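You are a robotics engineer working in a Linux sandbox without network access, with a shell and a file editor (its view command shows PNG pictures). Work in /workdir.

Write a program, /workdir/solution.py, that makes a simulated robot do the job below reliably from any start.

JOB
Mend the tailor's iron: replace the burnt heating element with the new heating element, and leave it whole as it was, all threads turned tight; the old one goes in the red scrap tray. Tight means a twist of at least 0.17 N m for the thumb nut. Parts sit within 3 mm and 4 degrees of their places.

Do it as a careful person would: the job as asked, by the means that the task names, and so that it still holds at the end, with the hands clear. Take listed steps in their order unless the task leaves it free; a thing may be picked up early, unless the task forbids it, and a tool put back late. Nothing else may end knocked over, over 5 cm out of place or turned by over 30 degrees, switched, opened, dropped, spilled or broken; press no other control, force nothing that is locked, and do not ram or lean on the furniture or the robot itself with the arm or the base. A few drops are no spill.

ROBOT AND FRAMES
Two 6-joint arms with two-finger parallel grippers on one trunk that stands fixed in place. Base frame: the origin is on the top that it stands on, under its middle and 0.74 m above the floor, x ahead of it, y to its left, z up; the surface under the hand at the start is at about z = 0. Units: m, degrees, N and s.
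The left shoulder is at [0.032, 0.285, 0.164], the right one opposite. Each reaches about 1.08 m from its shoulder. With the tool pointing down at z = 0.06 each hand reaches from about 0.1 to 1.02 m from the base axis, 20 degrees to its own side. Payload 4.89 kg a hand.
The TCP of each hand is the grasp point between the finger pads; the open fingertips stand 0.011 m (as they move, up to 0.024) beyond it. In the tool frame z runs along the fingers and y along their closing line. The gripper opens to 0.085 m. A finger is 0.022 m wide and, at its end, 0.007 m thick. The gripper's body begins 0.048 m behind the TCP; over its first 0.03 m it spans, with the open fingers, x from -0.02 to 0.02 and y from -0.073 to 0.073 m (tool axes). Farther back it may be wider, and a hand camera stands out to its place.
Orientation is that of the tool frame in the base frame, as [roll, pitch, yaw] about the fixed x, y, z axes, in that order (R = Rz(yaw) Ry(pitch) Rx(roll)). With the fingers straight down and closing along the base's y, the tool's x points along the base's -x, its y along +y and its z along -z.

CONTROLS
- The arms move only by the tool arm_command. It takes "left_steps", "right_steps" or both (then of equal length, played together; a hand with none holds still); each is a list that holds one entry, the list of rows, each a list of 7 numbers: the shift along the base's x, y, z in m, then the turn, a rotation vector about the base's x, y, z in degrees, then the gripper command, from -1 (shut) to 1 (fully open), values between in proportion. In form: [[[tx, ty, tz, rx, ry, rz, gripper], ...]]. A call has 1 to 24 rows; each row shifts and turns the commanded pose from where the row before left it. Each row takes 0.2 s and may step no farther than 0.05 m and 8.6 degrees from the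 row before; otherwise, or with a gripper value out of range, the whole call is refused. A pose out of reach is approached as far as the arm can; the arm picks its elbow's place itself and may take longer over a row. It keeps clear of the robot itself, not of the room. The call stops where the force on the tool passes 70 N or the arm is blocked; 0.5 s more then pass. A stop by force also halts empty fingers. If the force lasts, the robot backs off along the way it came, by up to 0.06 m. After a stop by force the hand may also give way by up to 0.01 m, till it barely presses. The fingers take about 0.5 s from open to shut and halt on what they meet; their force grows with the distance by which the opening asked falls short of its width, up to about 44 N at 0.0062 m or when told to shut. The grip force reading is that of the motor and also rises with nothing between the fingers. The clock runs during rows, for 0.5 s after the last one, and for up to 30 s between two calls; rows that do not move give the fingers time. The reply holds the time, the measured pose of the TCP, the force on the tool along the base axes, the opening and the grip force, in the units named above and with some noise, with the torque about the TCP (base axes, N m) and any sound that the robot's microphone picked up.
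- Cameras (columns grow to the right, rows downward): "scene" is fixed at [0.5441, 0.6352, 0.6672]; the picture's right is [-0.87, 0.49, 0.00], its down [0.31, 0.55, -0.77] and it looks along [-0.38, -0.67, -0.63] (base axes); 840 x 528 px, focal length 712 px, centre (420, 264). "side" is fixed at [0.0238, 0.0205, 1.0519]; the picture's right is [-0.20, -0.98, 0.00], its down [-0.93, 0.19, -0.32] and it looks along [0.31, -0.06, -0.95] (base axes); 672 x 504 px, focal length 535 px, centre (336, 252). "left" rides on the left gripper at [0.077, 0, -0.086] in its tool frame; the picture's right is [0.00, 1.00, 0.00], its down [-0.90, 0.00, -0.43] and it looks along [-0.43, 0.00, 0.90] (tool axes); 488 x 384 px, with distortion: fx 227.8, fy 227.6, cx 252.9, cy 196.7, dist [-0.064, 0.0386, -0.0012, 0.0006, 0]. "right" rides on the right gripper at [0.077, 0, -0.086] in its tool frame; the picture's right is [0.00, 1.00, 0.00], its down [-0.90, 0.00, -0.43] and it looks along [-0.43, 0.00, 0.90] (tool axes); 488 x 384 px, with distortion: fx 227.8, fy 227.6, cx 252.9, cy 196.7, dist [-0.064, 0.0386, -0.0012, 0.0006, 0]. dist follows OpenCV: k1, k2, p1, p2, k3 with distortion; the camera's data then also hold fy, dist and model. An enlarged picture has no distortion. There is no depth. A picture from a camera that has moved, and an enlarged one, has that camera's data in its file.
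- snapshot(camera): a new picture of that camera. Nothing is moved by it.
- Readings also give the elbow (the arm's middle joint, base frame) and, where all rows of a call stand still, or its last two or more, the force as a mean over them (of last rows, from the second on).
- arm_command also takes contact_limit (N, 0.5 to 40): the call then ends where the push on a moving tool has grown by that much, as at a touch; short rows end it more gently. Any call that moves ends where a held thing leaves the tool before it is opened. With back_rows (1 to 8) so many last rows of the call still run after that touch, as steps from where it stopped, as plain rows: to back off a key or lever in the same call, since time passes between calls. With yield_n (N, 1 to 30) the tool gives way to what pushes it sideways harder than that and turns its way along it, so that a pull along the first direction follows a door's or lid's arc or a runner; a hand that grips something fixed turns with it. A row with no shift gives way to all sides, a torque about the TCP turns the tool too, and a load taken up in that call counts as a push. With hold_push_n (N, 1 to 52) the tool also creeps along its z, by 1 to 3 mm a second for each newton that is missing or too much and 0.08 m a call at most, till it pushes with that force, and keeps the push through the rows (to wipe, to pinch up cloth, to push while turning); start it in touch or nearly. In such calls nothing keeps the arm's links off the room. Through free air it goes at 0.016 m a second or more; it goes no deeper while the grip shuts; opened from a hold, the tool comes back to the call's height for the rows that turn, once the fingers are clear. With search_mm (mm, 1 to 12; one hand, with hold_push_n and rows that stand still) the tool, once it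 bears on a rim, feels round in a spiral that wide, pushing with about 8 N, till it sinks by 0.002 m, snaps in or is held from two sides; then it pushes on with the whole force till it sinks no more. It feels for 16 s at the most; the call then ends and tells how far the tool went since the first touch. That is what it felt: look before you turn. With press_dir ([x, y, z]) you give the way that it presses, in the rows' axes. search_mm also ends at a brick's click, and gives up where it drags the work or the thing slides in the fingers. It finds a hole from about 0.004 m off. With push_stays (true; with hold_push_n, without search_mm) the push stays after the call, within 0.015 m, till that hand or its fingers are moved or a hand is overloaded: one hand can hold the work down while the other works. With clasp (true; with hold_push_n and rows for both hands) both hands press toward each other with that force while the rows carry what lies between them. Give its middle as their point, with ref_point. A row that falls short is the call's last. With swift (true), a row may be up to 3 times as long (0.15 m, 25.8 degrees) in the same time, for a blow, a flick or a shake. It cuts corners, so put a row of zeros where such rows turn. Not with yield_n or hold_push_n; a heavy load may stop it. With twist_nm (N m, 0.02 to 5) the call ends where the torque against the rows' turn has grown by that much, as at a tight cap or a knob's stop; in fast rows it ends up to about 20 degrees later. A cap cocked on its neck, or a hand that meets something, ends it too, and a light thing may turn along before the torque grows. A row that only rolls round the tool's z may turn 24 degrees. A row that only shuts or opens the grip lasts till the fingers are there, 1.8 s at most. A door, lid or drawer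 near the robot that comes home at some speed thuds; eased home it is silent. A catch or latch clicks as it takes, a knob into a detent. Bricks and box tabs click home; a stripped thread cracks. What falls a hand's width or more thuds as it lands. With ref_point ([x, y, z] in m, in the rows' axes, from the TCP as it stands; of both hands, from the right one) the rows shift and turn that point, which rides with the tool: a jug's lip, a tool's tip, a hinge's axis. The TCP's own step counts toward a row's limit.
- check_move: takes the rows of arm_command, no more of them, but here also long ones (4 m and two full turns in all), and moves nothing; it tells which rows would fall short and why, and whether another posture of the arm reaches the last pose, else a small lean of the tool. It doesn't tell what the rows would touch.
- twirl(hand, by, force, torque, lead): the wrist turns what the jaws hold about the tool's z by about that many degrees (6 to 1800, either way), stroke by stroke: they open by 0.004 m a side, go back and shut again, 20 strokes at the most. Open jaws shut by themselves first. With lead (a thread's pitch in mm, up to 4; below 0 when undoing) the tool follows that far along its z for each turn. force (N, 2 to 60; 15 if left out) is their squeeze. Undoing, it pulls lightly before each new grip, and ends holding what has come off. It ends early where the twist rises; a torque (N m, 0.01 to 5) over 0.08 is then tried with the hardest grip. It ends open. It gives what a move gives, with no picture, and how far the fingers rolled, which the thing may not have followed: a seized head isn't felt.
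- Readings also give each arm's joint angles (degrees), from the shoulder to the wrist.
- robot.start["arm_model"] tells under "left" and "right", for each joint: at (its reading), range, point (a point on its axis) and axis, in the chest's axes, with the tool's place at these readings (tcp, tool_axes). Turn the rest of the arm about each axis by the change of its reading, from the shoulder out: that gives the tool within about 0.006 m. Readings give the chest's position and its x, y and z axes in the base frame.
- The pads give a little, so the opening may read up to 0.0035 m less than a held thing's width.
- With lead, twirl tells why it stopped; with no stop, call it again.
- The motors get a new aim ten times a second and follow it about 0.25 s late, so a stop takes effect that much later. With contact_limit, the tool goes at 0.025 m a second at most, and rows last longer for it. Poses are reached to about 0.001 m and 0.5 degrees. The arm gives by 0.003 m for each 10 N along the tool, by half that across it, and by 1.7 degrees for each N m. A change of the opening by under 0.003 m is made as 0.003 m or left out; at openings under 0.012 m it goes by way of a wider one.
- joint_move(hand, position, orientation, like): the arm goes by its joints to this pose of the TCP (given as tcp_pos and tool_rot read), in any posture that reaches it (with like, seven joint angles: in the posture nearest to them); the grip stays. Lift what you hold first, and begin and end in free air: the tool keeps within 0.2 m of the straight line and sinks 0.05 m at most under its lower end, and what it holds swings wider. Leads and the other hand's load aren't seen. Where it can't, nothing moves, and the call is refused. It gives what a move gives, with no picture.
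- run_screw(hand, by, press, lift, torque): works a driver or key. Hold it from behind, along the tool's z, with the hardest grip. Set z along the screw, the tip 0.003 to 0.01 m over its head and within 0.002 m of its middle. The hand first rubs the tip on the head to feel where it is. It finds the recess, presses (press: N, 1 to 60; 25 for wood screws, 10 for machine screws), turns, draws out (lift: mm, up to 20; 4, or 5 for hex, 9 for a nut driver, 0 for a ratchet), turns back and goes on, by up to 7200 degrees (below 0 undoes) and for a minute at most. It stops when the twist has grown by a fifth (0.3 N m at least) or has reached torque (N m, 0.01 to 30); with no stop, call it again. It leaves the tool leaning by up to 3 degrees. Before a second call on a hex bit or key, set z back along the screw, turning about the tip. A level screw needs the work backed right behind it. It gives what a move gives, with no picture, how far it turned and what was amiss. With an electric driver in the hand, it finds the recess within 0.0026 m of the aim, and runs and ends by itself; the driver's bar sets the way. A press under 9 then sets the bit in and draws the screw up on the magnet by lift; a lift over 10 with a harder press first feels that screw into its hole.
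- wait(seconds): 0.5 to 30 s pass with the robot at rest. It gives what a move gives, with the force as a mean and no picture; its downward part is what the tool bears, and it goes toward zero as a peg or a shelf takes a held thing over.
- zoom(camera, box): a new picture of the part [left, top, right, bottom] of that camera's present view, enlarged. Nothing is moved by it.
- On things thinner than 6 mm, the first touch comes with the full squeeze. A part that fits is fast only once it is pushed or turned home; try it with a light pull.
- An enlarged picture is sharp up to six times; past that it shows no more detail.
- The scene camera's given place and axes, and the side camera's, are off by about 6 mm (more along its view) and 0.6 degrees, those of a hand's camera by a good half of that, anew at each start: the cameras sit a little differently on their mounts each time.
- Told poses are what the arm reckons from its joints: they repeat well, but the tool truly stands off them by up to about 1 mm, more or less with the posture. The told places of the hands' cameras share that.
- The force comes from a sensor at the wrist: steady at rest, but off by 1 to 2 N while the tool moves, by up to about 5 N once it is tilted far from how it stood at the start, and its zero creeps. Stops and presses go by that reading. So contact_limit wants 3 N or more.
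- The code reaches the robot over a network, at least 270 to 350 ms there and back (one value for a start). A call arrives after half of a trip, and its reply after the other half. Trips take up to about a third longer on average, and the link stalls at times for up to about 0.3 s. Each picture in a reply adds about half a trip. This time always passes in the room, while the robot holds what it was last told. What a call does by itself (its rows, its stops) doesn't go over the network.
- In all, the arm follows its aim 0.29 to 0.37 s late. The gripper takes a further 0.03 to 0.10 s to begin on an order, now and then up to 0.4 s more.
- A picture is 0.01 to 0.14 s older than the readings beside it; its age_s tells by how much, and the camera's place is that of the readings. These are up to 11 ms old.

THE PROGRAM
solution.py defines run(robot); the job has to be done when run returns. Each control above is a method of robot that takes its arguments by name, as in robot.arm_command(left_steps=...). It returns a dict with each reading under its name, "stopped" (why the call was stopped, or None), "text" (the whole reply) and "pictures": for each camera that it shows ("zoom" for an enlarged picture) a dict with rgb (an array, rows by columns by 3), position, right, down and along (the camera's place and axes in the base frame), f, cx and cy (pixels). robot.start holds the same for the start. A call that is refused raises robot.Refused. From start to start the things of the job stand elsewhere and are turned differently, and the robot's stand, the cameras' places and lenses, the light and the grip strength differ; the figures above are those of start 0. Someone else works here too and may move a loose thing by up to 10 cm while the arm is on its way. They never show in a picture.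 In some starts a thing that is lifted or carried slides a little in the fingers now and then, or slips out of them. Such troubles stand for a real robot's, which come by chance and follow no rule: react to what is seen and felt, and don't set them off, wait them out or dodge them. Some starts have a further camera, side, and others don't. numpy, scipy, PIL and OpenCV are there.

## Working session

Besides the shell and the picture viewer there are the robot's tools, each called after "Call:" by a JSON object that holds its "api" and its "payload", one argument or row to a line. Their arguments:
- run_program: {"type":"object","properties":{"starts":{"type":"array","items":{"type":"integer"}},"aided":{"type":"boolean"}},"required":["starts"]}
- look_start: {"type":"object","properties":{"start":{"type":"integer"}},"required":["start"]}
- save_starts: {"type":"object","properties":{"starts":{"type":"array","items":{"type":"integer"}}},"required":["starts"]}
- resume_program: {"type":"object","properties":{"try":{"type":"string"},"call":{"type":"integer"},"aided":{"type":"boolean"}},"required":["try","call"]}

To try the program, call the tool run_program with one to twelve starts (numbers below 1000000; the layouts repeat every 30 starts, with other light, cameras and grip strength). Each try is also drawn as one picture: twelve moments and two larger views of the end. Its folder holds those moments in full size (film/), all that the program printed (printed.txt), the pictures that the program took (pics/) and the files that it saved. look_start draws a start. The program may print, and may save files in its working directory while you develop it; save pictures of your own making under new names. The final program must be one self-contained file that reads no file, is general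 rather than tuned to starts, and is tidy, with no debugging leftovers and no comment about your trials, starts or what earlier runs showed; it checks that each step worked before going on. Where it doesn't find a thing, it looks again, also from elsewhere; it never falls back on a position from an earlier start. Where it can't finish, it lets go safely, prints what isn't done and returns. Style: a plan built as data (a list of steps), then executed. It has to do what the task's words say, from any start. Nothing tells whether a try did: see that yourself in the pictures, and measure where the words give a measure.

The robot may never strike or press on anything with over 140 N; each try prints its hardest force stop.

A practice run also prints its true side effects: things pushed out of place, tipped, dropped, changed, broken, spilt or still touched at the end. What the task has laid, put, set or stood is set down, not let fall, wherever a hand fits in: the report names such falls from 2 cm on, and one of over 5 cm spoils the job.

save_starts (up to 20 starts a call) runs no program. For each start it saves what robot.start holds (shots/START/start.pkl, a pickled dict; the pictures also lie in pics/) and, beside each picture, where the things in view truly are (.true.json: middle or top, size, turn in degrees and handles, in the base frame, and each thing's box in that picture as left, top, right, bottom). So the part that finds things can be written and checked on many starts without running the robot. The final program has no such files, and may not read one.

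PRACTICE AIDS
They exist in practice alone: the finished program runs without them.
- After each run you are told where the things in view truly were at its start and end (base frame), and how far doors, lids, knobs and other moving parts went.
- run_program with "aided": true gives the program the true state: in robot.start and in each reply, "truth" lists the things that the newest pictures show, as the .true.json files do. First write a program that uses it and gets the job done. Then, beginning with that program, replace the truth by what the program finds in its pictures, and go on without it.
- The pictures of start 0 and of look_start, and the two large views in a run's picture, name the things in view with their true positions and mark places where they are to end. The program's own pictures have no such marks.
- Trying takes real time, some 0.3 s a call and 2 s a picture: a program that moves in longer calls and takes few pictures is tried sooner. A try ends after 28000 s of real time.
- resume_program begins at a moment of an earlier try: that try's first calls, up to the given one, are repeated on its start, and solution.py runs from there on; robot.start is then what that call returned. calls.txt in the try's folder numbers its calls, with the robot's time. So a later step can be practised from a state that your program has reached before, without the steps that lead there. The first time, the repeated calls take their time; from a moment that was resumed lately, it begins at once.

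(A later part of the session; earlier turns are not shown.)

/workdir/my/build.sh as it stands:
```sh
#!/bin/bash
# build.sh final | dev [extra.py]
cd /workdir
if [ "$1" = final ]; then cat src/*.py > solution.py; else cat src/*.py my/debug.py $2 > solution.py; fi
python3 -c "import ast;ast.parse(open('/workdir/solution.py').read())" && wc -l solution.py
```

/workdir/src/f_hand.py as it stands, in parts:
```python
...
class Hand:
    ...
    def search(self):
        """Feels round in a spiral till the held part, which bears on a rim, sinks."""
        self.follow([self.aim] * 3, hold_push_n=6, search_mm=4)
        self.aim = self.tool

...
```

```bash
cd /workdir; cat src/h_*.py; cat my/debug.py; cat my/x_hang.py my/resume.sh my/keep.sh
```

```text
# ------------------------------------------------------------------ room for the hand near a nut
# Blocks are rows of (x from, x to, |y| from, |y| to, top) in millimetres.

def blocks_under(outline, margin, top):
    xs, halves = np.array(outline).T
    return [(x, x + 8, -99, np.interp(x + 4, xs, halves) + margin, top) for x in np.arange(xs[0], xs[-1], 8)]


IRON_BLOCKS = np.array([
    (-999, 999, -999, 999, 0), (-999, 999, 420, 999, 999),                   # table and wall
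    (-133, 163, -99, 75, 12), (-130, -112, -99, 40, 23), (-90, -27, 57, 72, 23),
    (60, 87, 44, 62, 23), (148, 163, -99, 20, 23),                           # board and cradle
    (-128, -104, -99, 20, 52), (-60, 60, -99, 15, 125),                      # socket and handle
    *blocks_under(SOLE, 0, 34), *blocks_under(PLATE, 4, 62)])
STUD_BLOCKS = np.array([(x - 3, x + 3, -99, 3, 74) for x in (-STUD_X, STUD_X)])
TRAY_BLOCKS = np.array([(-145, 145, -99, 75, 4), (-145, 145, 69, 75, 28),
                        (-145, -139, -99, 75, 28), (139, 145, -99, 75, 28)])
NUT_BLOCKS = np.array([(-12, 12, -99, 12, 20)])


@cache
def hand_points(half):
    """Points of the fingers, links, body, wrist and camera in the tool's frame, at half an opening."""
    boxes = [((-11, 11), (half, half + 7.5), (-12, 23)), ((-14, 14), (half, half + 28), (-48, -12)),
             ((-20, 20), (0, half + 45), (-75, -48)), ((-55, 55), (0, 55), (-280, -110)),
             ((60, 100), (0, 22), (-105, -65))]
    points = np.array([point for box in boxes for point in product(*(np.linspace(*ends, 4) for ends in box))])
    return np.vstack([points, points * (1, -1, 1)]) * MM


def room(points, frame, blocks):
    """How many millimetres the points keep from the blocks of a frame; heights count double."""
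    x, y, z = carry(inverse(frame), points).T[..., None] / MM
    x0, x1, y0, y1, top = blocks.T
    return np.max([x0 - x, x - x1, y0 - abs(y), abs(y) - y1, 2 * (z - top)], axis=0).min()


def clearance(bench, grip, place):
    """The room that the open hand has at a grip on a nut. The leaflet may stand right behind the nut."""
    points = carry(place @ grip.tool, hand_points(round((grip.width + grip.slack) / 2 / MM)))
    board = bench.spot(0, 0, 0)
    along, across, height = carry(inverse(board), points).T
    leaflet = max(bench.local(place)[1] + 0.018, LEAFLET_FOOT) + 0.51 * height + (along < LEAFLET_END)
    return min(np.min(leaflet - across) / MM, room(points, board, IRON_BLOCKS),
               room(points, board, STUD_BLOCKS), room(points, bench.tray, TRAY_BLOCKS),
               room(points, pose(bench.other_nut(grip.thing).place[:3, 3]), NUT_BLOCKS))


# ------------------------------------------------------------------ the thumb nuts

SWING = 90                  # degrees a stroke; the handle leaves no room for more
RISE = 1 * MM * SWING / 360
NUT_WIDTH, NUT_HEIGHT, NUT_SLACK = 0.024, 0.018, 8 * MM
NUT_CARRY = 0.095
THREAD_TOP = SOLE_TOP + DECK + 6 * MM
SNUG, FIRM = 0.21, 0.32     # N m


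def nut_grip(nut):
    return grip_on(nut, 3.5 * MM, NUT_WIDTH, NUT_SLACK)


def middle_of(place):
    return carry(place, NUT_MIDDLE * Z)


def may_lie_at(bench, place):
    """Whether a nut at this pose is neither inside the iron nor up in the air."""
    free = room([middle_of(place)], bench.spot(0, 0, 0), IRON_BLOCKS)
    return 5 < free and (free < 40 or place[2, 3] < 0.05)


def identify_nut(bench, views, guess):
    """The pose of a nut that lies near the guess in whatever way, from two pictures, or None."""
    on_studs = [bench.spot(x * MM, 0, height)
                for x, height in product((-STUD_X, STUD_X), (SOLE_TOP + DECK, THREAD_TOP))]
    fits = [fit_pose(views, NUT.edges, start, NUT.spread, 6 * MM)
            for start in [guess, *on_studs, *candidates(views, NUT, guess[:3, 3], 0.03, 2)]]
    fits = [(place, score) for place, score in fits
            if may_lie_at(bench, place) and any(has_colour(view, NUT, place) for view in views)]
    if not fits:
        return None
    place, spread = best_of(fits)[0], NUT.spread
    if tilt_of(place) < 15:
        place, spread = pose(middle_of(place) - NUT_MIDDLE * Z), (*spread[:3], 0, 0, 0)
    place, score = refine(views, NUT, place, spread)
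    as_expected = tilt_of(place) < 1 and flat_gap(place, guess) < 5 * MM
    return place if score > (0.42 if as_expected else 0.55) else None


def examine(bench, guess):
    """Looks closely from two sides for a nut near the guess. Returns its pose, or None."""
    hand, (along, across) = bench.hand_near(guess[:3, 3]), bench.local(guess)
    outward = yaw_of(bench.iron) + np.degrees(np.arctan2(across, along - np.clip(along, -0.06, 0.06)))
    height = 0.31 if across > LEAFLET_FOOT and along > LEAFLET_END else HOVER
    views = []
    for yaw in (outward - 70, outward + 70):
        hand.hover((*guess[:2, 3], height), yaw)
        views.append(hand.look(guess[:3, 3], 0.04))
    return identify_nut(bench, views, guess)


def nut_guesses(bench, nut):
    if nut.place[2, 3] < SOLE_TOP + STUD_TOP:
        yield nut.place
    for hand, _, point in bench.overlooks(nut.place):
        places = locate([hand.look(point, 0.15)], NUT, point, 0.12)
        yield from [place for place in places if flat_gap(place, bench.other_nut(nut).place) > 0.018][:3]


def find_nut(bench, nut):
    for guess in nut_guesses(bench, nut):
        place = examine(bench, guess)
        if place is not None and gap(place, guess)[0] > 0.015:
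            place = examine(bench, place)
        if place is not None and flat_gap(place, bench.other_nut(nut).place) > 0.012:
            nut.place = place
            return
    raise Trouble("the thumb nut is nowhere to be seen")


def is_at(nut, place):
    """Whether the nut stands upright at a place, or on the stud above it."""
    return (tilt_of(nut.place) < 20 and flat_gap(nut.place, place) < 7 * MM
            and -4 * MM < (nut.place - place)[2, 3] < 9 * MM)


def nut_way(bench, start, goal):
    alongs = [bench.local(place)[0] for place in (start, goal)]
    height = OVER_HANDLE if min(alongs) < 0.085 and max(alongs) > -0.085 else NUT_CARRY
    return way_over(bench, start, goal, height + NUT_MIDDLE * (1 - start[2, 2]))


def move_held_nut(bench, hand, goal):
    way = nut_way(bench, hand.aim @ inverse(hand.grip.tool), goal)
    lift(hand, way[0][2, 3])
    bring(hand, way)


def nut_goal(bench, grip, side, lean):
    """Where a nut is put: at its home, or as nearly upright as the left hand can turn it."""
    nut = grip.thing
    spot, leans = nut.home, [lean]
    if side == "left" and tilt_of(nut.place) > 20:
        spot, leans = bench.things["hood"].home, range(0, 61, 10)
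    lying = min((tool_down(ORIGIN, yaw_of(spot), lean) @ inverse(grip.tool) for lean in leans),
                key=lambda lying: tilt_of(lying) // 5)
    return shifted(lying, spot[:3, 3] + 0.01 * Z - middle_of(lying))


def nut_moves(bench, nut, side):
    """Yields ways to take a loose nut and put it down again, as (cost, grip, goal)."""
    middle, axis = middle_of(nut.place), nut.place[:3, 2]
    bearing = np.degrees(np.arctan2(axis[1], axis[0]))
    for yaw, lean, depth, aside in product(range(0, 360, 15), (0, 20, -25), (5.5, 1, -4.5), (0, 6, -6)):
        tool = backed(tool_down(middle, bearing + yaw, lean) @ pose((aside * MM, 0, depth * MM)), FINGERTIPS)
        endwise = min(abs(tool[:3, 1] @ axis), 1)
        crosswise = np.sqrt(1 - endwise ** 2)
        if endwise * crosswise < 0.3:
            grip = Grip(nut, inverse(nut.place) @ tool, NUT_WIDTH * crosswise + NUT_HEIGHT * endwise, NUT_SLACK)
            goal = nut_goal(bench, grip, side, lean)
            cramped = 5 - min(clearance(bench, grip, nut.place), 5)
            repeats = sum(np.all(np.less(gap(tool, other), (7 * MM, 20))) for other in nut.tried)
            yield (2 * cramped + 8 * repeats + 20 * endwise * crosswise + tilt_of(goal) / 8
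                   + abs(lean) / 25 + abs(aside) / 5 - depth / 4), grip, goal


def take_loose_nut(bench, nut):
    """Takes the nut by the best grip that a hand can reach. Returns the hand and the goal."""
    for side in sorted(bench.hands, key=lambda side: tilt_of(nut.place) < 20 and side != nut.side):
        hand = bench.use(side)
        for _, grip, goal in sorted(nut_moves(bench, nut, side), key=lambda move: move[0])[:60]:
            over, down = way_down(hand, nut.place @ grip.tool)
            onward = [place @ grip.tool for place in (*nut_way(bench, nut.place, goal), goal)]
            if hand.reaches(over + down + onward):
                nut.tried.append(down[-1])
                take(hand, grip, nut.place)
                return hand, goal
    raise Trouble("the thumb nut lies out of reach")


def rolled(tool, angle):
    """The tool turned about its axis, anticlockwise as seen from above."""
    return tool @ pose(turn=-angle * Z)


def roll(tool, angle, rows):
    return [rolled(tool, angle * row / rows) for row in range(1, rows + 1)]


def regrip(hand, tool, press=0.0):
    """Opens, rolls back to the given pose, grips the nut again and presses it down a little."""
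    back = roll(hand.aim, wrap(yaw_of(tool) - yaw_of(hand.aim)), 5)
    hand.follow([hand.aim, *back, tool, tool, shifted(tool, -press * Z)], [NUT_WIDTH + NUT_SLACK] * 7 + [0, 0])


def pull(hand, distance, before=()):
    """The downward force on the hand, after the given poses and a rise by a distance."""
    start = before[-1] if before else hand.aim
    hand.follow([*before] + [shifted(start, distance * Z)] * 3)
    return -hand.force[2]


def take_on_stud(bench, nut, height):
    """Grips the nut on its stud as if its foot stood at a height. Returns the hand and its pose."""
    hand, place = bench.use(nut.side), level((*nut.place[:2, 3], height), yaw_of(bench.seat(nut)))
    take(hand, nut_grip(nut), place)
    return hand, place @ hand.grip.tool


def unscrew(bench, nut):
    """Undoes the nut stroke by stroke till a light pull lifts it. Returns the hand that holds it."""
    hand, tool = take_on_stud(bench, nut, max(nut.place[2, 3], SOLE_TOP + DECK))
    hand.set_opening(NUT_WIDTH + NUT_SLACK)
    at_rest = pull(hand, 0)
    for stroke in range(45):
        regrip(hand, rolled(shifted(tool, stroke * RISE * Z), -SWING / 2))
        held_back = pull(hand, 1.5 * MM + RISE, roll(hand.aim, SWING, 4)) - at_rest
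        if held_back < 1.5 and pull(hand, 2 * MM) - at_rest < 3.5:
            return hand
    raise Trouble("the thumb nut does not come off")


def turn_in(hand, tool, twist):
    """Makes a stroke of tightening. Returns whether the nut withstood the twist."""
    regrip(hand, rolled(tool, SWING / 2), 0.7 * MM)
    return bool(hand.follow(roll(hand.aim, -SWING, 15), twist_nm=twist))


def screw_tight(bench, nut):
    """Turns the nut down till it is snug, then firm, and proves that it withstands a twist."""
    hand, tool = take_on_stud(bench, nut, SOLE_TOP + DECK)
    for _ in range(45):
        if turn_in(hand, tool, SNUG):
            turn_in(hand, tool, FIRM)
            if turn_in(hand, tool, SNUG):
                let_go(hand)
                return
    raise Trouble("the thumb nut does not get tight")


def park_nut(bench, nut):
    """Moves a nut that has just been seen, from its stud or from anywhere, till it stands at home."""
    for _ in range(6):
        if is_at(nut, nut.home):
            return
        if is_at(nut, bench.seat(nut)):
            hand, goal = unscrew(bench, nut), nut.home
        else:
            hand, goal = take_loose_nut(bench, nut)
        move_held_nut(bench, hand, goal)
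        set_down(hand, goal)
        find_nut(bench, nut)
    raise Trouble("the thumb nut does not come to stand upright")


def find_stud(hand, seat):
    """The seat of a nut, set right by a close look at its stud."""
    view = hand.look(carry(seat, 0.01 * Z), 0.012)
    place, score = best_of(fit_pose([view], stud_edges, seat @ pose((x * MM, y * MM, 0)), UPRIGHT, 1.2 * MM)
                           for x, y in product(range(-3, 4), repeat=2))
    return place if score > 0.4 else seat


def put_on_stud(bench, nut):
    """Takes the nut from its home and sets it over the plain end of its stud."""
    hand, seat = bench.use(nut.side), bench.seat(nut)
    take(hand, nut_grip(nut), level((*nut.place[:2, 3], nut.home[2, 3]), yaw_of(nut.home)))
    move_held_nut(bench, hand, seat)
    for _ in range(3):
        measure_grip(hand, (2 * MM, 1 * MM, 1.5 * MM, 0, 0, 0))
        bring(hand, [at_height(seat, NUT_CARRY)])
        goal = find_stud(hand, seat)
        bring(hand, [at_height(goal, NUT_CARRY - 5 * MM)], 4, 3 * MM)
        hand.feel([goal @ hand.grip.tool], 3, 1.2 * MM)
        if held_place(hand)[2, 3] > THREAD_TOP + 1.5 * MM:
            hand.search()
        if abs(held_place(hand)[2, 3] - THREAD_TOP) < 3 * MM:
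            let_go(hand)
            return
        lift(hand, NUT_CARRY)
    raise Trouble("the thumb nut does not go over its stud")


# ================================================================== DEV ONLY
import pickle as _pk, json as _js, traceback as _tb, time as _tm
def _sh(T): return 'None' if T is None else f'{np.round(T[:3,3]*1e3,1).tolist()} y{yaw_of(T):.1f} t{tilt_of(T):.1f}'
def _shn(T): return 'None' if T is None else f'mid{np.round(carry(T,NUT_MIDDLE*Z)*1e3,1).tolist()} t{tilt_of(T):.0f} b{np.degrees(np.arctan2(T[1,2],T[0,2])):.0f}'
class _Robot:
    def __init__(s,r): s._r=r; s.start=r.start; s.Refused=r.Refused; s.n=0; s.troubles=0; s.log=open('log.txt','w'); s.t=0; s.seen=set()
    def news(s,t):
        k=(t['name'],tuple(t['centre']),t['yaw'],t['tilt']); r=k not in s.seen; s.seen.add(k); return r
    def say(s,*a): print(*a,file=s.log,flush=True)
    def __getattr__(s,name):
        f=getattr(s._r,name)
        def call(**k):
            s.n+=1
            if s.n>_MAXCALLS: raise _Stop()
            try: st=f(**k)
            except s.Refused as e: s.say(s.n,'REFUSED',name,e,str(k)[:300]); raise
            s.t=st.get('time',s.t)
            if name=='arm_command':
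                h='left' if 'left_steps' in k else 'right'; R=np.array(k[h+'_steps'][0])
                ex=[l[:150] for l in st['text'].split('\n') if l and not l.startswith(('left_','right_','chest','time','stopped','stops so','hardest')) and 'joints allow' not in l]
                s.say(s.n,st['time'],h[0],len(R),'d',np.round(R[:,:3].sum(0)*1e3,1).tolist(),round(R[:,5].sum()),{a:b for a,b in k.items() if 'steps' not in a} or '','->',np.round(np.array(st[h+'_tcp_pos'])*1e3,1).tolist(),st[h+'_tool_rot'],'F',st[h+'_force'],'T',st[h+'_wrist_torque'],'w',st[h+'_gripper_width'],'j6',st[h+'_joint angles'][-1],(st['stopped'] or '').replace(' hand','').replace('the force on the tool changed by as much as was asked','touch').replace('the commanded pose','cmd').replace('stopped in ','')[:90],ex or '')
            elif name=='check_move': s.say(s.n,name,st['text'][:200].replace('\n',' '))
            else: s.say(s.n,name,k,' '.join(f"[{t['name'].split()[t['name'][0] in 'its']} {[round(c*1e3) for c in t['centre']]} {t['yaw']:.0f} {t['tilt']}]" for t in st.get('truth',[]) if 'centre' in t and s.news(t)))
            return st
        return call
_R=None
def _wrap(name,fmt):
    f=globals()[name]
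    def g(*a,**k):
        r=f(*a,**k); _R.say('   #',name,fmt(r,*a,**k)); return r
    globals()[name]=g
def _meta(**k): open('meta.jsonl','a').write(_js.dumps(k)+'\n')
_ref0=refine
def refine(v,p,g,*a,**k):
    r=_ref0(v,p,g,*a,**k)
    for w in v: _meta(n=w.n,part=p.name,T=r[0].tolist(),guess=g.tolist(),s=r[1])
    _R.say('   # refine',p.name,(_shn if p is NUT else _sh)(r[0]),f's{r[1]:.2f} guess',(_shn if p is NUT else _sh)(g)); return r
_wrap('locate',lambda r,v,p,*a,**k:f'{p.name} {len(r)} hits')
_wrap('locate_tray',lambda r,*a,**k:_sh(r))
_wrap('identify_nut',lambda r,*a,**k:_shn(r))
_mg0=measure_grip
def measure_grip(h,*a,**k):
    g=h.grip; _mg0(h,*a,**k); _R.say('   # measure_grip',g.thing.part.name,'moved',_sh(g.tool@inverse(h.grip.tool)))
_bo0=best_of
def best_of(f):
    r=_bo0(f)
    if isinstance(r[0],tuple): _R.say('   # lens score',round(r[1],2))
    return r
_wrap('measure_studs',lambda r,b,*a,**k:_sh(b.iron))
_wrap('find_stud',lambda r,h,g,**k:_sh(r)+' guess '+_sh(g))
_wrap('take_loose_nut',lambda r,b,n:f'{r[0].side} clearance {clearance(b,r[0].grip,n.place):.1f} tool {_sh(n.tried[-1])} goal {_shn(r[1])}')
_look0=Hand.look
def _look(h,*a,**k):
    v=_look0(h,*a,**k); v.n=_R.n; _meta(n=v.n,fix=h.lens_fix.tolist(),w=h.width,tool=h.tool.tolist(),tc=v.table_colour.tolist()); return v
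Hand.look=_look
_run0=run
_RESUME=None
_DROPS={}
_bring0=bring
def bring(hand,places,*a,**k):
    "practice only: lets the part fall on its way, to exercise the recovery"
    left=_DROPS.get(_R.step)
    if left and left[0]=='lift' and len(places)==1 and places[0][2,3]>held_place(hand)[2,3]+.02:
        left.pop(0); stop=shifted(hand.aim,min(.045,places[0][2,3]-held_place(hand)[2,3])*Z); hand.go(stop); g=hand.grip; hand.grip=None; _R.say('   # DROP at',_sh(hand.tool@inverse(g.tool)))
        hand.follow([hand.aim]*5,[g.width+.012]*3+[0,0]); hand.grip=g
        hand.set_opening(0)
    if left and left[0]!='lift' and len(places)>2:
        share=left.pop(0)
        if share is not None:
            way=hand.route([p@hand.grip.tool for p in places],stride=0.005)
            way=[hand.aim]+way; d=np.cumsum([0]+[gap(x,y)[0] for x,y in zip(way,way[1:])])
            stop=way[min(int(np.searchsorted(d,share*d[-1])),len(way)-1)]
            hand.go(stop); g=hand.grip; hand.grip=None; _R.say('   # DROP at',_sh(hand.tool@inverse(g.tool)))
            hand.follow([hand.aim]*5,[g.width+.012]*3+[0,0]); hand.grip=g
            hand.set_opening(0)
    return _bring0(hand,places,*a,**k)
def _dump(b):
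    return dict(b={k:v for k,v in vars(b).items() if k not in('hands','things')},t={n:{k:v for k,v in vars(t).items() if k!='part'} for n,t in b.things.items()},
                h={n:{k:(None if k=='grip' else v) for k,v in vars(h).items() if k not in('robot','lens')} for n,h in b.hands.items()})
def run(robot):
    global _R,PLAN,Bench,Hand
    _R=_Robot(robot); plan=[]
    if _SETUP: _SETUP(robot)
    for i,(name,action,*args) in enumerate(PLAN):
        def act(b,*a,i=i,name=name,action=action):
            _R.step=i; _R.say('=====',i,name,'call',_R.n,'attempt',b.attempt)
            open(f'state{i}_{_R.n}.pkl','wb').write(_pk.dumps(_dump(b)))
            try: action(b,*a)
            except Trouble as e:
                _R.say('!!!!!',e); print(f'[{_R.n}]',end=' '); _R.troubles+=1
                if _R.troubles>_MAXTROUBLE: print(e); raise _Stop()
                raise
            except Exception: _R.say(_tb.format_exc()); raise
            if action is calibrate:
                F=b.hands[a[0].side].lens_fix; _R.say('   # fix',np.round(F[:3,3]*1e3,2),np.round(turn_between(np.eye(4),F),2),_sh(b.iron))
        plan.append((name,act,*args))
    if _RESUME:
        first,blob,n0=_RESUME; st=_pk.loads(blob); plan=plan[first:]; _R.n=n0
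        def init(h,robot,side):
            vars(h).update(st['h'][side]); h.robot=robot; h.lens=dict(rgb=np.zeros((384,488,3)),f=227.8,cx=252.9,cy=196.7)
        Hand.__init__=init
        def Bench(robot,B=Bench):
            b=B(robot); vars(b).update(st['b'])
            for n,d in st['t'].items(): vars(b.things[n]).update(d)
            return b
    PLAN=plan[:_STOP]
    try: _run0(_R)
    except _Stop: print('DEV STOP')
    print('calls',_R.n,'time',_R.t,'MB',__import__('resource').getrusage(0).ru_maxrss//1000)
_STOP=None
_SETUP=None
class _Stop(BaseException): pass
_MAXCALLS=800
_MAXTROUBLE=4
def lower_on_studs(bench, hand):
    measure_grip(hand)
    bring(hand, [at_height(bench.iron, height) for height in (CARRY_HEIGHT, CARRY_HEIGHT - 8 * MM)])
    print('first', round(press_home(bench, hand)*1e3,1), round(hand.tool[2,3]*1e3,1))
    base=bench.iron@hand.grip.tool
    for dx,dy,yaw in [(0,0,0),(3,0,0),(-3,0,0),(0,3,0),(0,-3,0),(3,3,0),(-3,-3,0),(3,-3,0),(-3,3,0),(0,0,2),(0,0,-2),(3,0,0),(0,0,0),(-3,0,0),(0,0,0),(0,3,0),(0,0,0),(0,-3,0),(0,0,0)]:
        t=bench.iron@level((dx*MM,dy*MM,0),yaw)@inverse(bench.iron)@base
        up=shifted(t,7*MM*Z)
        hand.follow([at_height(hand.aim,up[2,3])]*2+[up]*3); f=hand.force.copy()
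        hand.feel([shifted(t,-7*MM*Z)],10,2*MM)
        z=hand.tool[2,3]; v=hand.look(bench.iron[:3,3],0.05)
        print((dx,dy,yaw),'side force',f.round(1),'z',round((z-base[2,3])*1e3,1),'call',_R.n)
    raise _Stop()
#!/bin/bash
# resume.sh RUN step [stop] [extra.py]  -> builds dev solution resuming at that plan step; prints the call number
cd /workdir; d=runs/$1; [ -d $d ] || d=data/r$1
python3 - "$d" $2 "${3:-None}" <<'P'
import sys,glob
d,step,stop=sys.argv[1:]; f=sorted(glob.glob(f'{d}/state{step}_*.pkl'),key=lambda f:int(f.split('_')[-1][:-4]))[0]; n=int(f.split('_')[-1][:-4])
open('/tmp/extra.py','w').write(f'_RESUME=({step},{open(f,"rb").read()!r},{n})\n_STOP={stop}\n'); print('call',n)
P
[ -n "$4" ] && cat $4 >> /tmp/extra.py
my/build.sh dev /tmp/extra.py
#!/bin/bash
# keep.sh 014 : copy logs and zooms of a run to data/
for d in /workdir/runs/$1_*; do t=/workdir/data/r$(basename $d); mkdir -p $t; cp $d/pics/*zoom* $d/log.txt $d/meta.jsonl $d/*.pkl $t/ 2>/dev/null; done
```

```bash
cd /workdir; ls runs | tail -20; cat runs/032*/printed.txt; grep -n "=====\|!!!!!" data/r031_start17/log.txt; awk '$1>=415 && $1<=450' data/r031_start17/log.txt | cut -c1-260 | head -80
```

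```text
029_start8
030_start10
030_start11
030_start12
030_start14
030_start15
030_start17
030_start18
030_start19
030_start20
030_start24
030_start27
030_start9
031_start14
031_start17
031_start20
031_start27
031_start29
031_start5
032_start17
first 0.5 108.9
(0, 0, 0) side force [ 1.1  0.6 -4.3] z 0.3 call 446
(3, 0, 0) side force [ 0.5  2.  -5. ] z 0.3 call 449
(-3, 0, 0) side force [ 0.  -7.  -5.8] z 1.0 call 452
(0, 3, 0) side force [-4.6  0.1 -4.4] z 1.4 call 455
(0, -3, 0) side force [ 3.8 -0.5 -4.5] z 0.3 call 458
(3, 3, 0) side force [-5.5  4.9 -4.7] z 3.2 call 461
(-3, -3, 0) side force [ 4.5 -7.  -5.8] z 2.5 call 464
(3, -3, 0) side force [ 1.   4.3 -4. ] z 1.5 call 467
(-3, 3, 0) side force [-6.3 -6.1 -4.7] z 3.7 call 470
(0, 0, 2) side force [ 0.   1.6 -3.3] z 3.0 call 473
(0, 0, -2) side force [-0.3  0.6 -4. ] z 0.8 call 476
(3, 0, 0) side force [-0.8  4.6 -5.5] z 1.6 call 479
(0, 0, 0) side force [-0.5 -0.2 -4. ] z 0.8 call 482
(-3, 0, 0) side force [-0.7 -4.6 -6.6] z 0.8 call 485
(0, 0, 0) side force [ 0.7  0.9 -5.5] z 0.8 call 488
(0, 3, 0) side force [-5.7  0.9 -5.6] z 1.9 call 491
(0, 0, 0) side force [-0.9  0.5 -4.9] z 0.8 call 494
(0, -3, 0) side force [ 3.8 -0.5 -5.2] z 0.7 call 497
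(0, 0, 0) side force [ 0.   0.6 -4.8] z 0.7 call 500
DEV STOP
calls 500 time 1402.0 MB 197
1:===== 0 make room to look call 0 attempt 0
4:===== 1 find the iron call 2 attempt 0
10:===== 2 calibrate the right camera call 5 attempt 0
29:===== 3 calibrate the left camera call 20 attempt 0
49:===== 4 find the scrap tray call 36 attempt 0
54:===== 5 choose places for the parts call 39 attempt 0
55:===== 6 take off the heel nut call 39 attempt 0
133:===== 7 take off the tip nut call 112 attempt 0
202:!!!!! the part is no longer between the fingers
205:===== 7 take off the tip nut call 179 attempt 1
370:===== 8 take off the hood call 322 attempt 0
407:===== 9 put the burnt element in the tray call 347 attempt 0
453:===== 10 put in the new element call 376 attempt 0
482:!!!!! the part is no longer between the fingers
485:===== 10 put in the new element call 397 attempt 1
520:===== 11 put on the hood call 419 attempt 0
571:===== 12 screw on the heel nut call 452 attempt 0
582:!!!!! the fingers did not shut on the thumb nut
585:===== 12 screw on the heel nut call 462 attempt 1
706:===== 13 screw on the tip nut call 566 attempt 0
741:!!!!! the left hand fell short of its place
751:===== 13 screw on the tip nut call 601 attempt 1
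993:!!!!! the thumb nut jammed before it was down
996:===== 13 screw on the tip nut call 824 attempt 2
1101:!!!!! the thumb nut jammed before it was down
1104:===== 13 screw on the tip nut call 919 attempt 3
1200:===== 14 see that the burnt element is still in the tray call 1005 attempt 0
1214:===== 15 take the hands clear call 1013 attempt 0
415 1211.4 r 8 d [0.1, -0.0, -15.5] 0 {'contact_limit': 8} -> [287.7, 32.9, 55.0] [-179.8, -0.1, 179.8] F [0.5, 0.4, -0.1] T [0.11, -0.06, -0.03] w 0.036 j6 48.3 row 8 (right): touch; cmd now lies on the row's line, as far along as the tool got 
416 zoom {'camera': 'right', 'box': [0, 0, 488, 384]} [new [289, 17, 38] -90 0]
417 1213.9 r 2 d [0.0, 0.0, 0.0] 0  -> [287.9, 33.0, 55.0] [-179.6, -0.5, 179.7] F [-0.1, 0.0, -0.6] T [-0.02, -0.01, 0.01] w 0.054 j6 48.2  
418 1215.8 r 4 d [0.0, 0.0, 100.0] 0  -> [287.7, 32.8, 155.4] [-179.7, -0.5, 179.7] F [-0.2, 0.3, -0.9] T [-0.04, -0.02, -0.01] w 0.0544 j6 48.2  
419 zoom {'camera': 'right', 'box': [94, 55, 413, 306]} 
420 1222.5 r 24 d [114.3, -424.4, 264.8] 0  -> [401.7, -392.1, 419.9] [179.9, 0.1, -179.7] F [0.0, 0.4, -0.1] T [-0.07, 0.02, 0.0] w 0.0851 j6 -18.7  
421 1223.9 r 2 d [7.6, -28.3, 0.0] 0  -> [409.0, -420.8, 419.8] [179.9, 0.0, -179.9] F [0.1, 0.1, -0.5] T [-0.03, 0.04, 0.01] w 0.0851 j6 -22.9  
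422 1226.8 l 9 d [170.0, -6.6, -50.0] 0  -> [579.5, 412.8, 370.6] [-179.8, -0.3, 179.9] F [0.2, 0.2, 1.0] T [-0.02, 0.03, 0.0] w 0.0851 j6 -14.4  
423 zoom {'camera': 'left', 'box': [0, 0, 488, 384]} 
424 1234.7 l 7 d [0.2, -149.8, -0.2] 0  -> [579.6, 262.9, 369.7] [-179.9, -0.2, 179.9] F [-0.4, 0.7, 0.6] T [-0.09, -0.05, -0.01] w 0.0851 j6 2.3  
425 zoom {'camera': 'left', 'box': [0, 0, 488, 384]} 
426 check_move every row is in reach
427 1246.8 l 20 d [-291.0, -230.0, -179.9] -90  -> [288.7, 33.1, 190.0] [-179.9, 0.1, 90.2] F [-0.1, 0.1, 0.9] T [0.0, -0.03, 0.0] w 0.0851 j6 -47.8  
428 zoom {'camera': 'left', 'box': [119, 57, 387, 269]} 
429 1253.2 l 24 d [298.2, 380.7, 124.2] 0  -> [586.1, 414.0, 314.0] [179.0, 0.5, 90.4] F [0.6, 0.4, 0.5] T [-0.06, 0.08, 0.01] w 0.052 j6 -104.1  
430 1255.2 l 5 d [0.0, 0.0, -128.9] 0  -> [586.2, 414.0, 185.1] [179.0, 0.4, 90.4] F [0.2, -0.1, 0.4] T [0.02, 0.02, 0.01] w 0.052 j6 -104.0  
431 zoom {'camera': 'left', 'box': [114, 52, 394, 272]} 
432 1257.5 l 3 d [3.4, -3.4, -2.2] 0  -> [589.8, 410.5, 183.1] [179.9, -1.0, 90.5] F [-0.1, 0.7, 0.3] T [-0.12, -0.02, 0.0] w 0.052 j6 -102.7  
433 1262.7 l 21 d [0.4, 1.5, -100.0] 0 {'contact_limit': 5} -> [589.5, 412.4, 83.0] [179.9, -0.9, 90.4] F [0.3, 1.6, 1.5] T [-0.23, 0.04, 0.01] w 0.052 j6 -103.0  
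434 1264.4 l 2 d [0.0, 0.0, 0.0] 0  -> [589.5, 412.4, 83.3] [179.8, -1.0, 90.4] F [-0.3, 1.1, 2.7] T [-0.3, -0.11, -0.13] w 0.0272 j6 -103.0  
435 1270.0 l 23 d [0.0, 0.0, 91.1] 0 {'contact_limit': 14} -> [589.3, 412.5, 174.3] [179.9, -0.9, 90.4] F [0.4, 0.8, -5.2] T [-0.14, 0.05, -0.01] w 0.0272 j6 -103.0  
436 zoom {'camera': 'left', 'box': [41, 33, 464, 366]} [hood [589, 405, 141] -90 0]
437 1288.4 l 24 d [-263.4, -174.6, -2.4] 0 {'contact_limit': 10} -> [326.5, 237.7, 172.7] [179.9, -0.9, 90.5] F [0.4, 0.8, -4.6] T [-0.12, 0.05, -0.01] w 0.0272 j6 -78.9  
438 1298.3 l 14 d [-37.2, -207.9, 0.0] 0 {'contact_limit': 10} -> [289.5, 30.4, 172.3] [179.9, -0.9, 90.4] F [0.2, 0.7, -4.5] T [-0.11, 0.02, 0.0] w 0.0272 j6 -46.9  
439 zoom {'camera': 'left', 'box': [39, 29, 465, 364]} [hood [289, 23, 138] -90 0]
440 1300.7 l 2 d [0.8, 3.6, -7.1] 0 {'contact_limit': 10} -> [290.2, 34.5, 165.5] [-179.8, -0.3, 90.4] F [-0.5, 0.3, -3.5] T [-0.06, -0.09, 0.0] w 0.0272 j6 -47.7  
441 1306.7 l 24 d [0.0, -0.3, -46.7] 0 {'contact_limit': 8} -> [289.9, 34.0, 119.8] [-179.8, -0.3, 90.4] F [0.1, 0.2, -3.7] T [-0.03, -0.02, 0.01] w 0.0272 j6 -47.6  
442 1309.1 l 8 d [0.0, -0.1, -15.6] 0 {'contact_limit': 8} -> [289.9, 33.5, 111.6] [-179.8, -0.2, 90.5] F [-0.1, -0.2, -2.0] T [-0.03, -0.1, -0.01] w 0.0272 j6 -47.6 row 8 (left): touch; cmd now lies on the row's line, as far along as the tool got 
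443 zoom {'camera': 'left', 'box': [41, 33, 462, 365]} [hood [290, 26, 78] -90 1]
444 1314.0 l 15 d [0.0, 0.0, -1.0] 0  -> [289.5, 33.9, 111.4] [-179.8, -0.3, 90.5] F [0.1, 0.6, -2.8] T [-0.01, 0.01, -0.01] w 0.0272 j6 -47.6  
445 1315.6 l 5 d [-0.6, -0.2, -8.1] 0 {'contact_limit': 8} -> [289.4, 33.9, 111.4] [-179.9, -0.4, 90.5] F [0.4, 0.4, -2.2] T [-0.09, 0.03, 0.08] w 0.0272 j6 -47.5 row 4 (left): touch; cmd now lies on the row's line, as far along as the tool got 
446 zoom {'camera': 'left', 'box': [41, 34, 462, 366]} [new [289, 18, 38] -90 0] [hood [289, 26, 78] -90 1]
447 1320.5 l 15 d [0.0, 0.0, -1.0] 0  -> [289.5, 34.3, 111.0] [179.7, -0.5, 90.4] F [-0.5, -0.2, -0.6] T [-0.08, -0.19, -0.09] w 0.0272 j6 -47.3  
448 1322.2 l 5 d [-0.9, -3.7, -7.7] 0 {'contact_limit': 8} -> [289.5, 33.6, 111.2] [179.8, -0.9, 90.5] F [-0.1, 1.3, -2.3] T [-0.39, -0.06, 0.04] w 0.0272 j6 -47.1 row 4 (left): touch; cmd now lies on the row's line, as far along as the tool got 
449 zoom {'camera': 'left', 'box': [39, 30, 465, 365]} [hood [290, 25, 78] -90 1]
450 1324.8 l 2 d [0.0, 0.0, 0.0] 0  -> [290.3, 34.4, 110.8] [179.8, -1.0, 90.5] F [0.3, 0.0, 0.7] T [0.0, 0.03, 0.0] w 0.0524 j6 -47.2  
```

```bash
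cd /workdir; grep -n "=====\|!!!!!" data/r031_start29/log.txt; n=$(grep -n "met something" data/r031_start29/log.txt | head -1 | cut -d: -f1); sed -n "$((n-40)),$((n+25))p" data/r031_start29/log.txt | cut -c1-280
```

```text
1:===== 0 make room to look call 0 attempt 0
4:===== 1 find the iron call 2 attempt 0
10:===== 2 calibrate the right camera call 5 attempt 0
29:===== 3 calibrate the left camera call 20 attempt 0
49:===== 4 find the scrap tray call 36 attempt 0
54:===== 5 choose places for the parts call 39 attempt 0
55:===== 6 take off the heel nut call 39 attempt 0
131:===== 7 take off the tip nut call 110 attempt 0
210:===== 8 take off the hood call 184 attempt 0
247:===== 9 put the burnt element in the tray call 209 attempt 0
274:!!!!! the part is no longer between the fingers
277:===== 9 put the burnt element in the tray call 228 attempt 1
325:===== 10 put in the new element call 258 attempt 0
346:!!!!! the part is no longer between the fingers
349:===== 10 put in the new element call 274 attempt 1
387:===== 11 put on the hood call 298 attempt 0
427:===== 12 screw on the heel nut call 324 attempt 0
443:!!!!! the part is no longer between the fingers
446:===== 12 screw on the heel nut call 338 attempt 1
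474:!!!!! the part is no longer between the fingers
477:===== 12 screw on the heel nut call 361 attempt 2
505:!!!!! the thumb nut met something on its way
515:===== 12 screw on the heel nut call 391 attempt 3
674:===== 13 screw on the tip nut call 529 attempt 0
769:===== 14 see that the burnt element is still in the tray call 614 attempt 0
783:===== 15 take the hands clear call 622 attempt 0
352 check_move every row is in reach
353 1070.1 l 19 d [6.9, 51.2, -0.0] -122  -> [209.2, 135.1, 152.6] [179.9, 25.1, 81.8] F [0.0, -0.9, 0.5] T [0.13, 0.01, -0.02] w 0.032 j6 -82.2  
354 1075.8 l 24 d [-5.0, -33.7, -106.0] 0 {'contact_limit': 5} -> [203.9, 101.6, 46.4] [179.9, 25.0, 81.9] F [-0.4, -0.6, 0.2] T [0.08, -0.01, 0.03] w 0.032 j6 -72.5  
355 1077.5 l 4 d [-1.1, -8.0, -17.3] 0 {'contact_limit': 5} -> [202.8, 93.4, 28.9] [179.9, 25.0, 81.9] F [-0.5, -0.8, 0.3] T [0.12, -0.05, 0.03] w 0.032 j6 -70.4  
356 1079.2 l 2 d [0.0, 0.0, 0.0] 0  -> [202.7, 93.4, 29.0] [179.9, 25.1, 81.9] F [-0.5, -0.7, 0.4] T [0.08, -0.07, 0.04] w 0.0224 j6 -70.4  
   # take_loose_nut left clearance 4.9 tool [202.8, 93.6, 29.0] y82.0 t155.0 goal mid[589.9, 312.8, 10.0] t94 b-90
357 1084.9 l 24 d [0.0, 0.0, 95.0] 0 {'contact_limit': 14} -> [202.3, 93.2, 124.9] [179.9, 25.1, 81.9] F [0.2, -0.8, -0.4] T [0.07, 0.04, -0.03] w 0.0224 j6 -70.4  
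358 1101.9 l 24 d [264.2, 237.6, -0.4] 0 {'contact_limit': 10} -> [466.6, 330.1, 124.0] [179.9, 25.1, 81.9] F [-0.4, -0.2, 0.0] T [0.01, -0.03, 0.04] w 0.0224 j6 -120.7  
359 1109.8 l 24 d [123.6, 0.5, -0.4] 114 {'contact_limit': 10} -> [591.1, 330.3, 124.2] [180.0, -8.4, 155.3] F [0.6, -0.9, -0.1] T [0.13, 0.07, 0.04] w 0.0 j6 -27.4 row 19 (left): the held thing left the tool; cmd is now the measured one ['heard: thud']
!!!!! the part is no longer between the fingers
360 1111.2 l 2 d [0.0, 0.0, 0.0] 0  -> [591.2, 330.4, 124.2] [-180.0, -8.4, 155.2] F [0.5, -0.9, -0.3] T [0.14, 0.05, 0.02] w 0.0 j6 -27.5  
361 1112.9 l 4 d [0.0, 0.0, 95.8] 0  -> [590.9, 330.1, 220.3] [-180.0, -8.4, 155.2] F [0.2, 0.0, 0.0] T [0.0, 0.03, 0.03] w 0.0 j6 -27.5  
===== 12 screw on the heel nut call 361 attempt 2
362 1115.8 l 10 d [-11.1, -40.0, 149.9] 25  -> [580.4, 290.1, 370.0] [180.0, -0.3, 179.9] F [-0.1, 0.1, 0.7] T [-0.01, 0.0, 0.02] w 0.0851 j6 -0.6  
363 zoom {'camera': 'left', 'box': [0, 0, 488, 384]} [nut [642, 549, 11] 145 90]
364 zoom {'camera': 'left', 'box': [157, 68, 348, 218]} 
   # locate thumb nut 0 hits
365 1122.0 l 8 d [-0.2, 170.1, 0.0] 0  -> [579.8, 460.3, 370.2] [-179.8, 0.0, -179.8] F [0.0, -0.3, -0.1] T [0.06, 0.01, 0.01] w 0.0851 j6 -19.2  
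366 zoom {'camera': 'left', 'box': [0, 0, 488, 384]} 
367 zoom {'camera': 'left', 'box': [158, 67, 349, 217]} 
   # refine thumb nut mid[642.9, 550.7, 6.9] t86 b56 s0.82 guess mid[642.2, 550.1, 9.8] t86 b57
   # locate thumb nut 1 hits
368 1131.5 l 24 d [0.1, 83.0, 0.0] 168  -> [579.7, 542.8, 369.9] [-180.0, 0.1, -12.1] F [-0.8, -0.4, -0.2] T [0.06, -0.11, 0.01] w 0.0851 j6 140.1  
369 1134.1 l 8 d [0.0, 0.0, -218.1] 0  -> [580.3, 543.0, 151.3] [-180.0, 0.1, -12.2] F [-0.8, -0.1, 0.2] T [0.01, -0.11, 0.03] w 0.0851 j6 140.0  
370 zoom {'camera': 'left', 'box': [186, 71, 293, 154]} 
371 1140.3 l 24 d [-0.1, 0.1, 0.3] -169  -> [580.1, 542.6, 151.8] [-179.8, 0.1, 178.6] F [0.4, 0.3, 0.3] T [-0.04, 0.07, 0.02] w 0.0851 j6 -29.3  
372 1142.8 l 8 d [-0.0, 0.0, 0.0] -51  -> [580.3, 542.7, 151.8] [-179.8, 0.2, 127.6] F [0.4, -0.5, 0.1] T [0.06, 0.07, 0.03] w 0.0851 j6 -80.3  
373 zoom {'camera': 'left', 'box': [249, 162, 339, 233]} 
   # refine thumb nut mid[641.7, 549.8, 11.3] t90 b55 s0.90 guess mid[641.8, 549.8, 11.3] t90 b55
   # identify_nut mid[641.7, 549.8, 11.3] t90 b55
374 check_move every row is in reach
375 1150.2 l 13 d [38.6, -26.2, 0.1] -73  -> [618.6, 516.1, 152.0] [179.9, -20.1, 54.9] F [0.4, -0.3, -0.3] T [0.05, 0.09, 0.06] w 0.032 j6 -145.2  
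376 1155.9 l 24 d [16.7, 24.1, -110.2] 0 {'contact_limit': 5} -> [635.8, 540.2, 41.8] [179.9, -20.1, 54.9] F [-0.1, 0.1, 0.7] T [-0.04, 0.04, 0.03] w 0.032 j6 -147.1  
377 1157.4 l 3 d [2.9, 4.2, -14.1] 0 {'contact_limit': 5} -> [639.1, 544.5, 28.3] [179.9, -20.0, 54.9] F [0.2, -0.3, 0.9] T [0.01, 0.09, 0.04] w 0.032 j6 -147.4  
378 1159.0 l 2 d [0.0, 0.0, 0.0] 0  -> [639.0, 544.4, 28.4] [179.9, -20.1, 54.9] F [0.0, -0.5, 0.6] T [0.03, 0.06, 0.04] w 0.0221 j6 -147.4  
   # take_loose_nut left clearance 4.7 tool [638.3, 544.9, 27.7] y55.0 t160.0 goal mid[589.9, 312.8, 10.0] t50 b-90
379 1164.7 l 24 d [0.0, 0.0, 92.7] 0 {'contact_limit': 14} -> [638.7, 544.6, 121.3] [179.9, -20.1, 54.9] F [0.1, -0.4, -0.2] T [0.05, 0.06, 0.03] w 0.0221 j6 -147.4  
380 1181.8 l 24 d [-277.8, -119.8, -0.3] 0 {'contact_limit': 10} -> [360.0, 425.1, 121.4] [179.9, -20.1, 54.9] F [0.5, -0.1, 0.3] T [0.0, 0.13, 0.03] w 0.0221 j6 -144.0  
381 1197.1 l 24 d [230.7, -101.8, -0.3] 36 {'contact_limit': 10} -> [590.9, 322.8, 121.0] [-180.0, -26.8, 90.9] F [0.8, -0.7, 0.7] T [0.02, 0.09, 0.1] w 0.0221 j6 -80.5  
382 1199.6 l 24 d [-1.4, 4.6, -1.5] 172 {'contact_limit': 10} -> [588.6, 324.6, 120.3] [180.0, -35.8, 140.1] F [1.5, -1.0, -0.6] T [0.13, 0.13, 0.08] w 0.0221 j6 -29.8 row 9 (left): the arm was blocked (hand on something outside); cmd is now the measured one ['the left wrist lean
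!!!!! the thumb nut met something on its way
383 1201.0 l 2 d [0.0, 0.0, 0.0] 0  -> [588.6, 324.5, 120.5] [180.0, -35.8, 140.0] F [1.3, -0.7, -0.6] T [0.08, 0.1, 0.09] w 0.0221 j6 -29.9  
384 1203.9 l 10 d [0.0, 0.0, 36.3] 0 {'contact_limit': 14} -> [588.9, 324.4, 156.7] [180.0, -35.8, 140.0] F [1.4, -0.2, -0.8] T [0.03, 0.12, 0.13] w 0.0221 j6 -29.9  
385 1221.1 l 24 d [-278.2, -166.6, -0.0] 0 {'contact_limit': 10} -> [309.7, 157.5, 156.2] [180.0, -35.8, 140.0] F [1.8, 0.6, -0.2] T [-0.08, 0.16, 0.21] w 0.0221 j6 -8.8  
386 1225.3 l 6 d [-19.9, -66.6, 0.0] 0 {'contact_limit': 10} -> [289.6, 90.7, 156.2] [180.0, -35.8, 140.0] F [2.1, 0.1, 0.1] T [-0.06, 0.16, 0.19] w 0.0221 j6 -2.6  
387 1231.0 l 24 d [0.3, 0.2, -94.4] 0 {'contact_limit': 4} -> [289.9, 90.6, 62.9] [180.0, -35.8, 140.0] F [1.7, -0.2, -0.2] T [0.0, 0.12, 0.17] w 0.0221 j6 -2.6  
388 1233.2 l 8 d [0.1, 0.1, -31.5] 0 {'contact_limit': 4} -> [290.1, 90.4, 44.3] [-179.9, -35.7, 140.0] F [1.6, 0.2, 1.9] T [-0.11, 0.11, 0.15] w 0.0221 j6 -2.6 row 7 (left): touch; cmd now lies on the row's line, as far along as the tool got 
389 1234.8 l 2 d [0.0, 0.0, 0.0] 0  -> [290.3, 91.6, 44.5] [-179.8, -35.6, 139.8] F [2.0, 2.0, 0.5] T [-0.11, 0.21, 0.18] w 0.032 j6 -2.9  
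390 1236.5 l 4 d [0.0, 0.0, 100.0] 0  -> [289.8, 91.3, 145.0] [-179.9, -35.6, 140.0] F [1.7, -0.5, -0.9] T [0.1, 0.18, 0.12] w 0.032 j6 -2.7  
391 1238.0 l 3 d [0.0, 0.0, 75.4] 0  -> [289.7, 91.3, 220.0] [-179.9, -35.6, 140.0] F [2.2, -0.5, -0.7] T [0.06, 0.22, 0.15] w 0.032 j6 -2.7  
===== 12 screw on the heel nut call 391 attempt 3
392 1243.7 l 21 d [-1.1, 0.1, -68.0] -120  -> [287.7, 90.9, 151.0] [180.0, -0.2, 20.1] F [0.1, -0.6, 0.5] T [0.07, 0.02, 0.03] w 0.0851 j6 -124.1  
393 zoom {'camera': 'left', 'box': [200, 134, 305, 216]} [hood [290, -78, 76] -89 0] [nut [262, 107, 9] -81 180] [soleplate [289, -86, 43] -90 0]
394 1249.3 l 21 d [0.5, 0.2, 0.4] 140  -> [288.0, 90.8, 151.3] [179.8, -0.2, 160.2] F [0.4, -0.1, 0.7] T [-0.01, 0.06, 0.01] w 0.0851 j6 16.0  
395 zoom {'camera': 'left', 'box': [201, 136, 305, 218]} 
   # refine thumb nut mid[261.2, 106.8, 9.1] t178 b-125 s0.81 guess mid[261.2, 106.8, 9.1] t178 b-127
   # identify_nut mid[261.2, 106.8, 9.1] t178 b-125
396 1256.8 l 19 d [-27.1, 15.9, 0.3] -127  -> [261.3, 106.6, 152.0] [-180.0, -0.2, 33.6] F [0.7, -1.1, 0.0] T [0.17, 0.1, 0.0] w 0.0851 j6 -110.1  
397 zoom {'camera': 'left', 'box': [202, 133, 302, 212]} 
398 1262.4 l 21 d [0.0, 0.2, 0.0] 140  -> [261.2, 106.6, 151.6] [179.8, -0.1, 173.6] F [0.3, -0.8, -0.3] T [0.12, 0.04, 0.03] w 0.0851 j6 29.9  
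399 zoom {'camera': 'left', 'box': [203, 134, 303, 212]} 
   # refine thumb nut mid[261.2, 106.9, 8.8] t179 b-158 s0.88 guess mid[261.2, 106.9, 8.9] t179 b-157
   # identify_nut mid[261.2, 106.9, 8.8] t179 b-158
400 check_move every row is in reach
401 1270.5 l 14 d [-0.9, -5.9, 0.2] 89  -> [259.8, 99.8, 152.3] [180.0, 0.0, -97.8] F [-0.4, -0.4, 0.8] T [0.06, -0.05, 0.02] w 0.0323 j6 119.5  
402 1276.2 l 24 d [0.3, 0.4, -115.8] 0 {'contact_limit': 5} -> [259.5, 101.0, 36.6] [-180.0, 0.1, -97.9] F [0.2, -0.7, 0.8] T [0.07, 0.03, 0.01] w 0.0323 j6 119.3  
```

```bash
cd /workdir; grep -h "^382 " data/r031_start29/log.txt | cut -c250-500; for d in data/r026_* data/r029_* data/r031_*; do echo "$d: $(awk '/^=====/{s=$2} (s==10||s==11) && /# refine/ {print s, $0}' $d/log.txt | python3 -c "
import sys,re
out=[]
for l in sys.stdin:
    m=re.search(r'\[([-\d.]+), ([-\d.]+), ([-\d.]+)\] y([-\d.]+) t([-\d.]+) s([\d.]+)',l)
    if m and 22<float(m[3])<33 and abs(float(m[4])+90)<3: out.append(f'{l[:2]}:{m[3]}/t{m[5]}')
print(' '.join(out))")"; done
```

```text
sured one ['the left wrist leant on something, up to 101 N']
data/r026_*: 
data/r029_*: 
data/r031_start14: 10:25.4/t0.5 10:25.6/t0.7 11:27.8/t0.5 11:26.2/t0.7 11:26.3/t0.6
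data/r031_start17: 10:25.9/t0.1 10:25.7/t0.5 11:28.1/t0.6 11:28.5/t1.2 11:28.1/t0.5 11:28.3/t0.3
data/r031_start20: 10:25.8/t0.3 10:25.6/t0.2 11:27.8/t0.4 11:26.7/t0.1 11:26.3/t0.9
data/r031_start27: 10:25.6/t0.1 10:25.4/t0.8 11:28.0/t0.6 11:25.8/t0.7 11:26.5/t0.8
data/r031_start29: 10:25.9/t0.2 10:26.0/t0.7 11:26.5/t2.4 11:28.1/t0.8
data/r031_start5: 10:25.9/t0.2 10:25.6/t0.5 11:27.6/t0.6 11:25.6/t0.5 11:25.9/t0.5awk: fatal: cannot open file `data/r026_*/log.txt' for reading: No such file or directory
awk: fatal: cannot open file `data/r029_*/log.txt' for reading: No such file or directory
```

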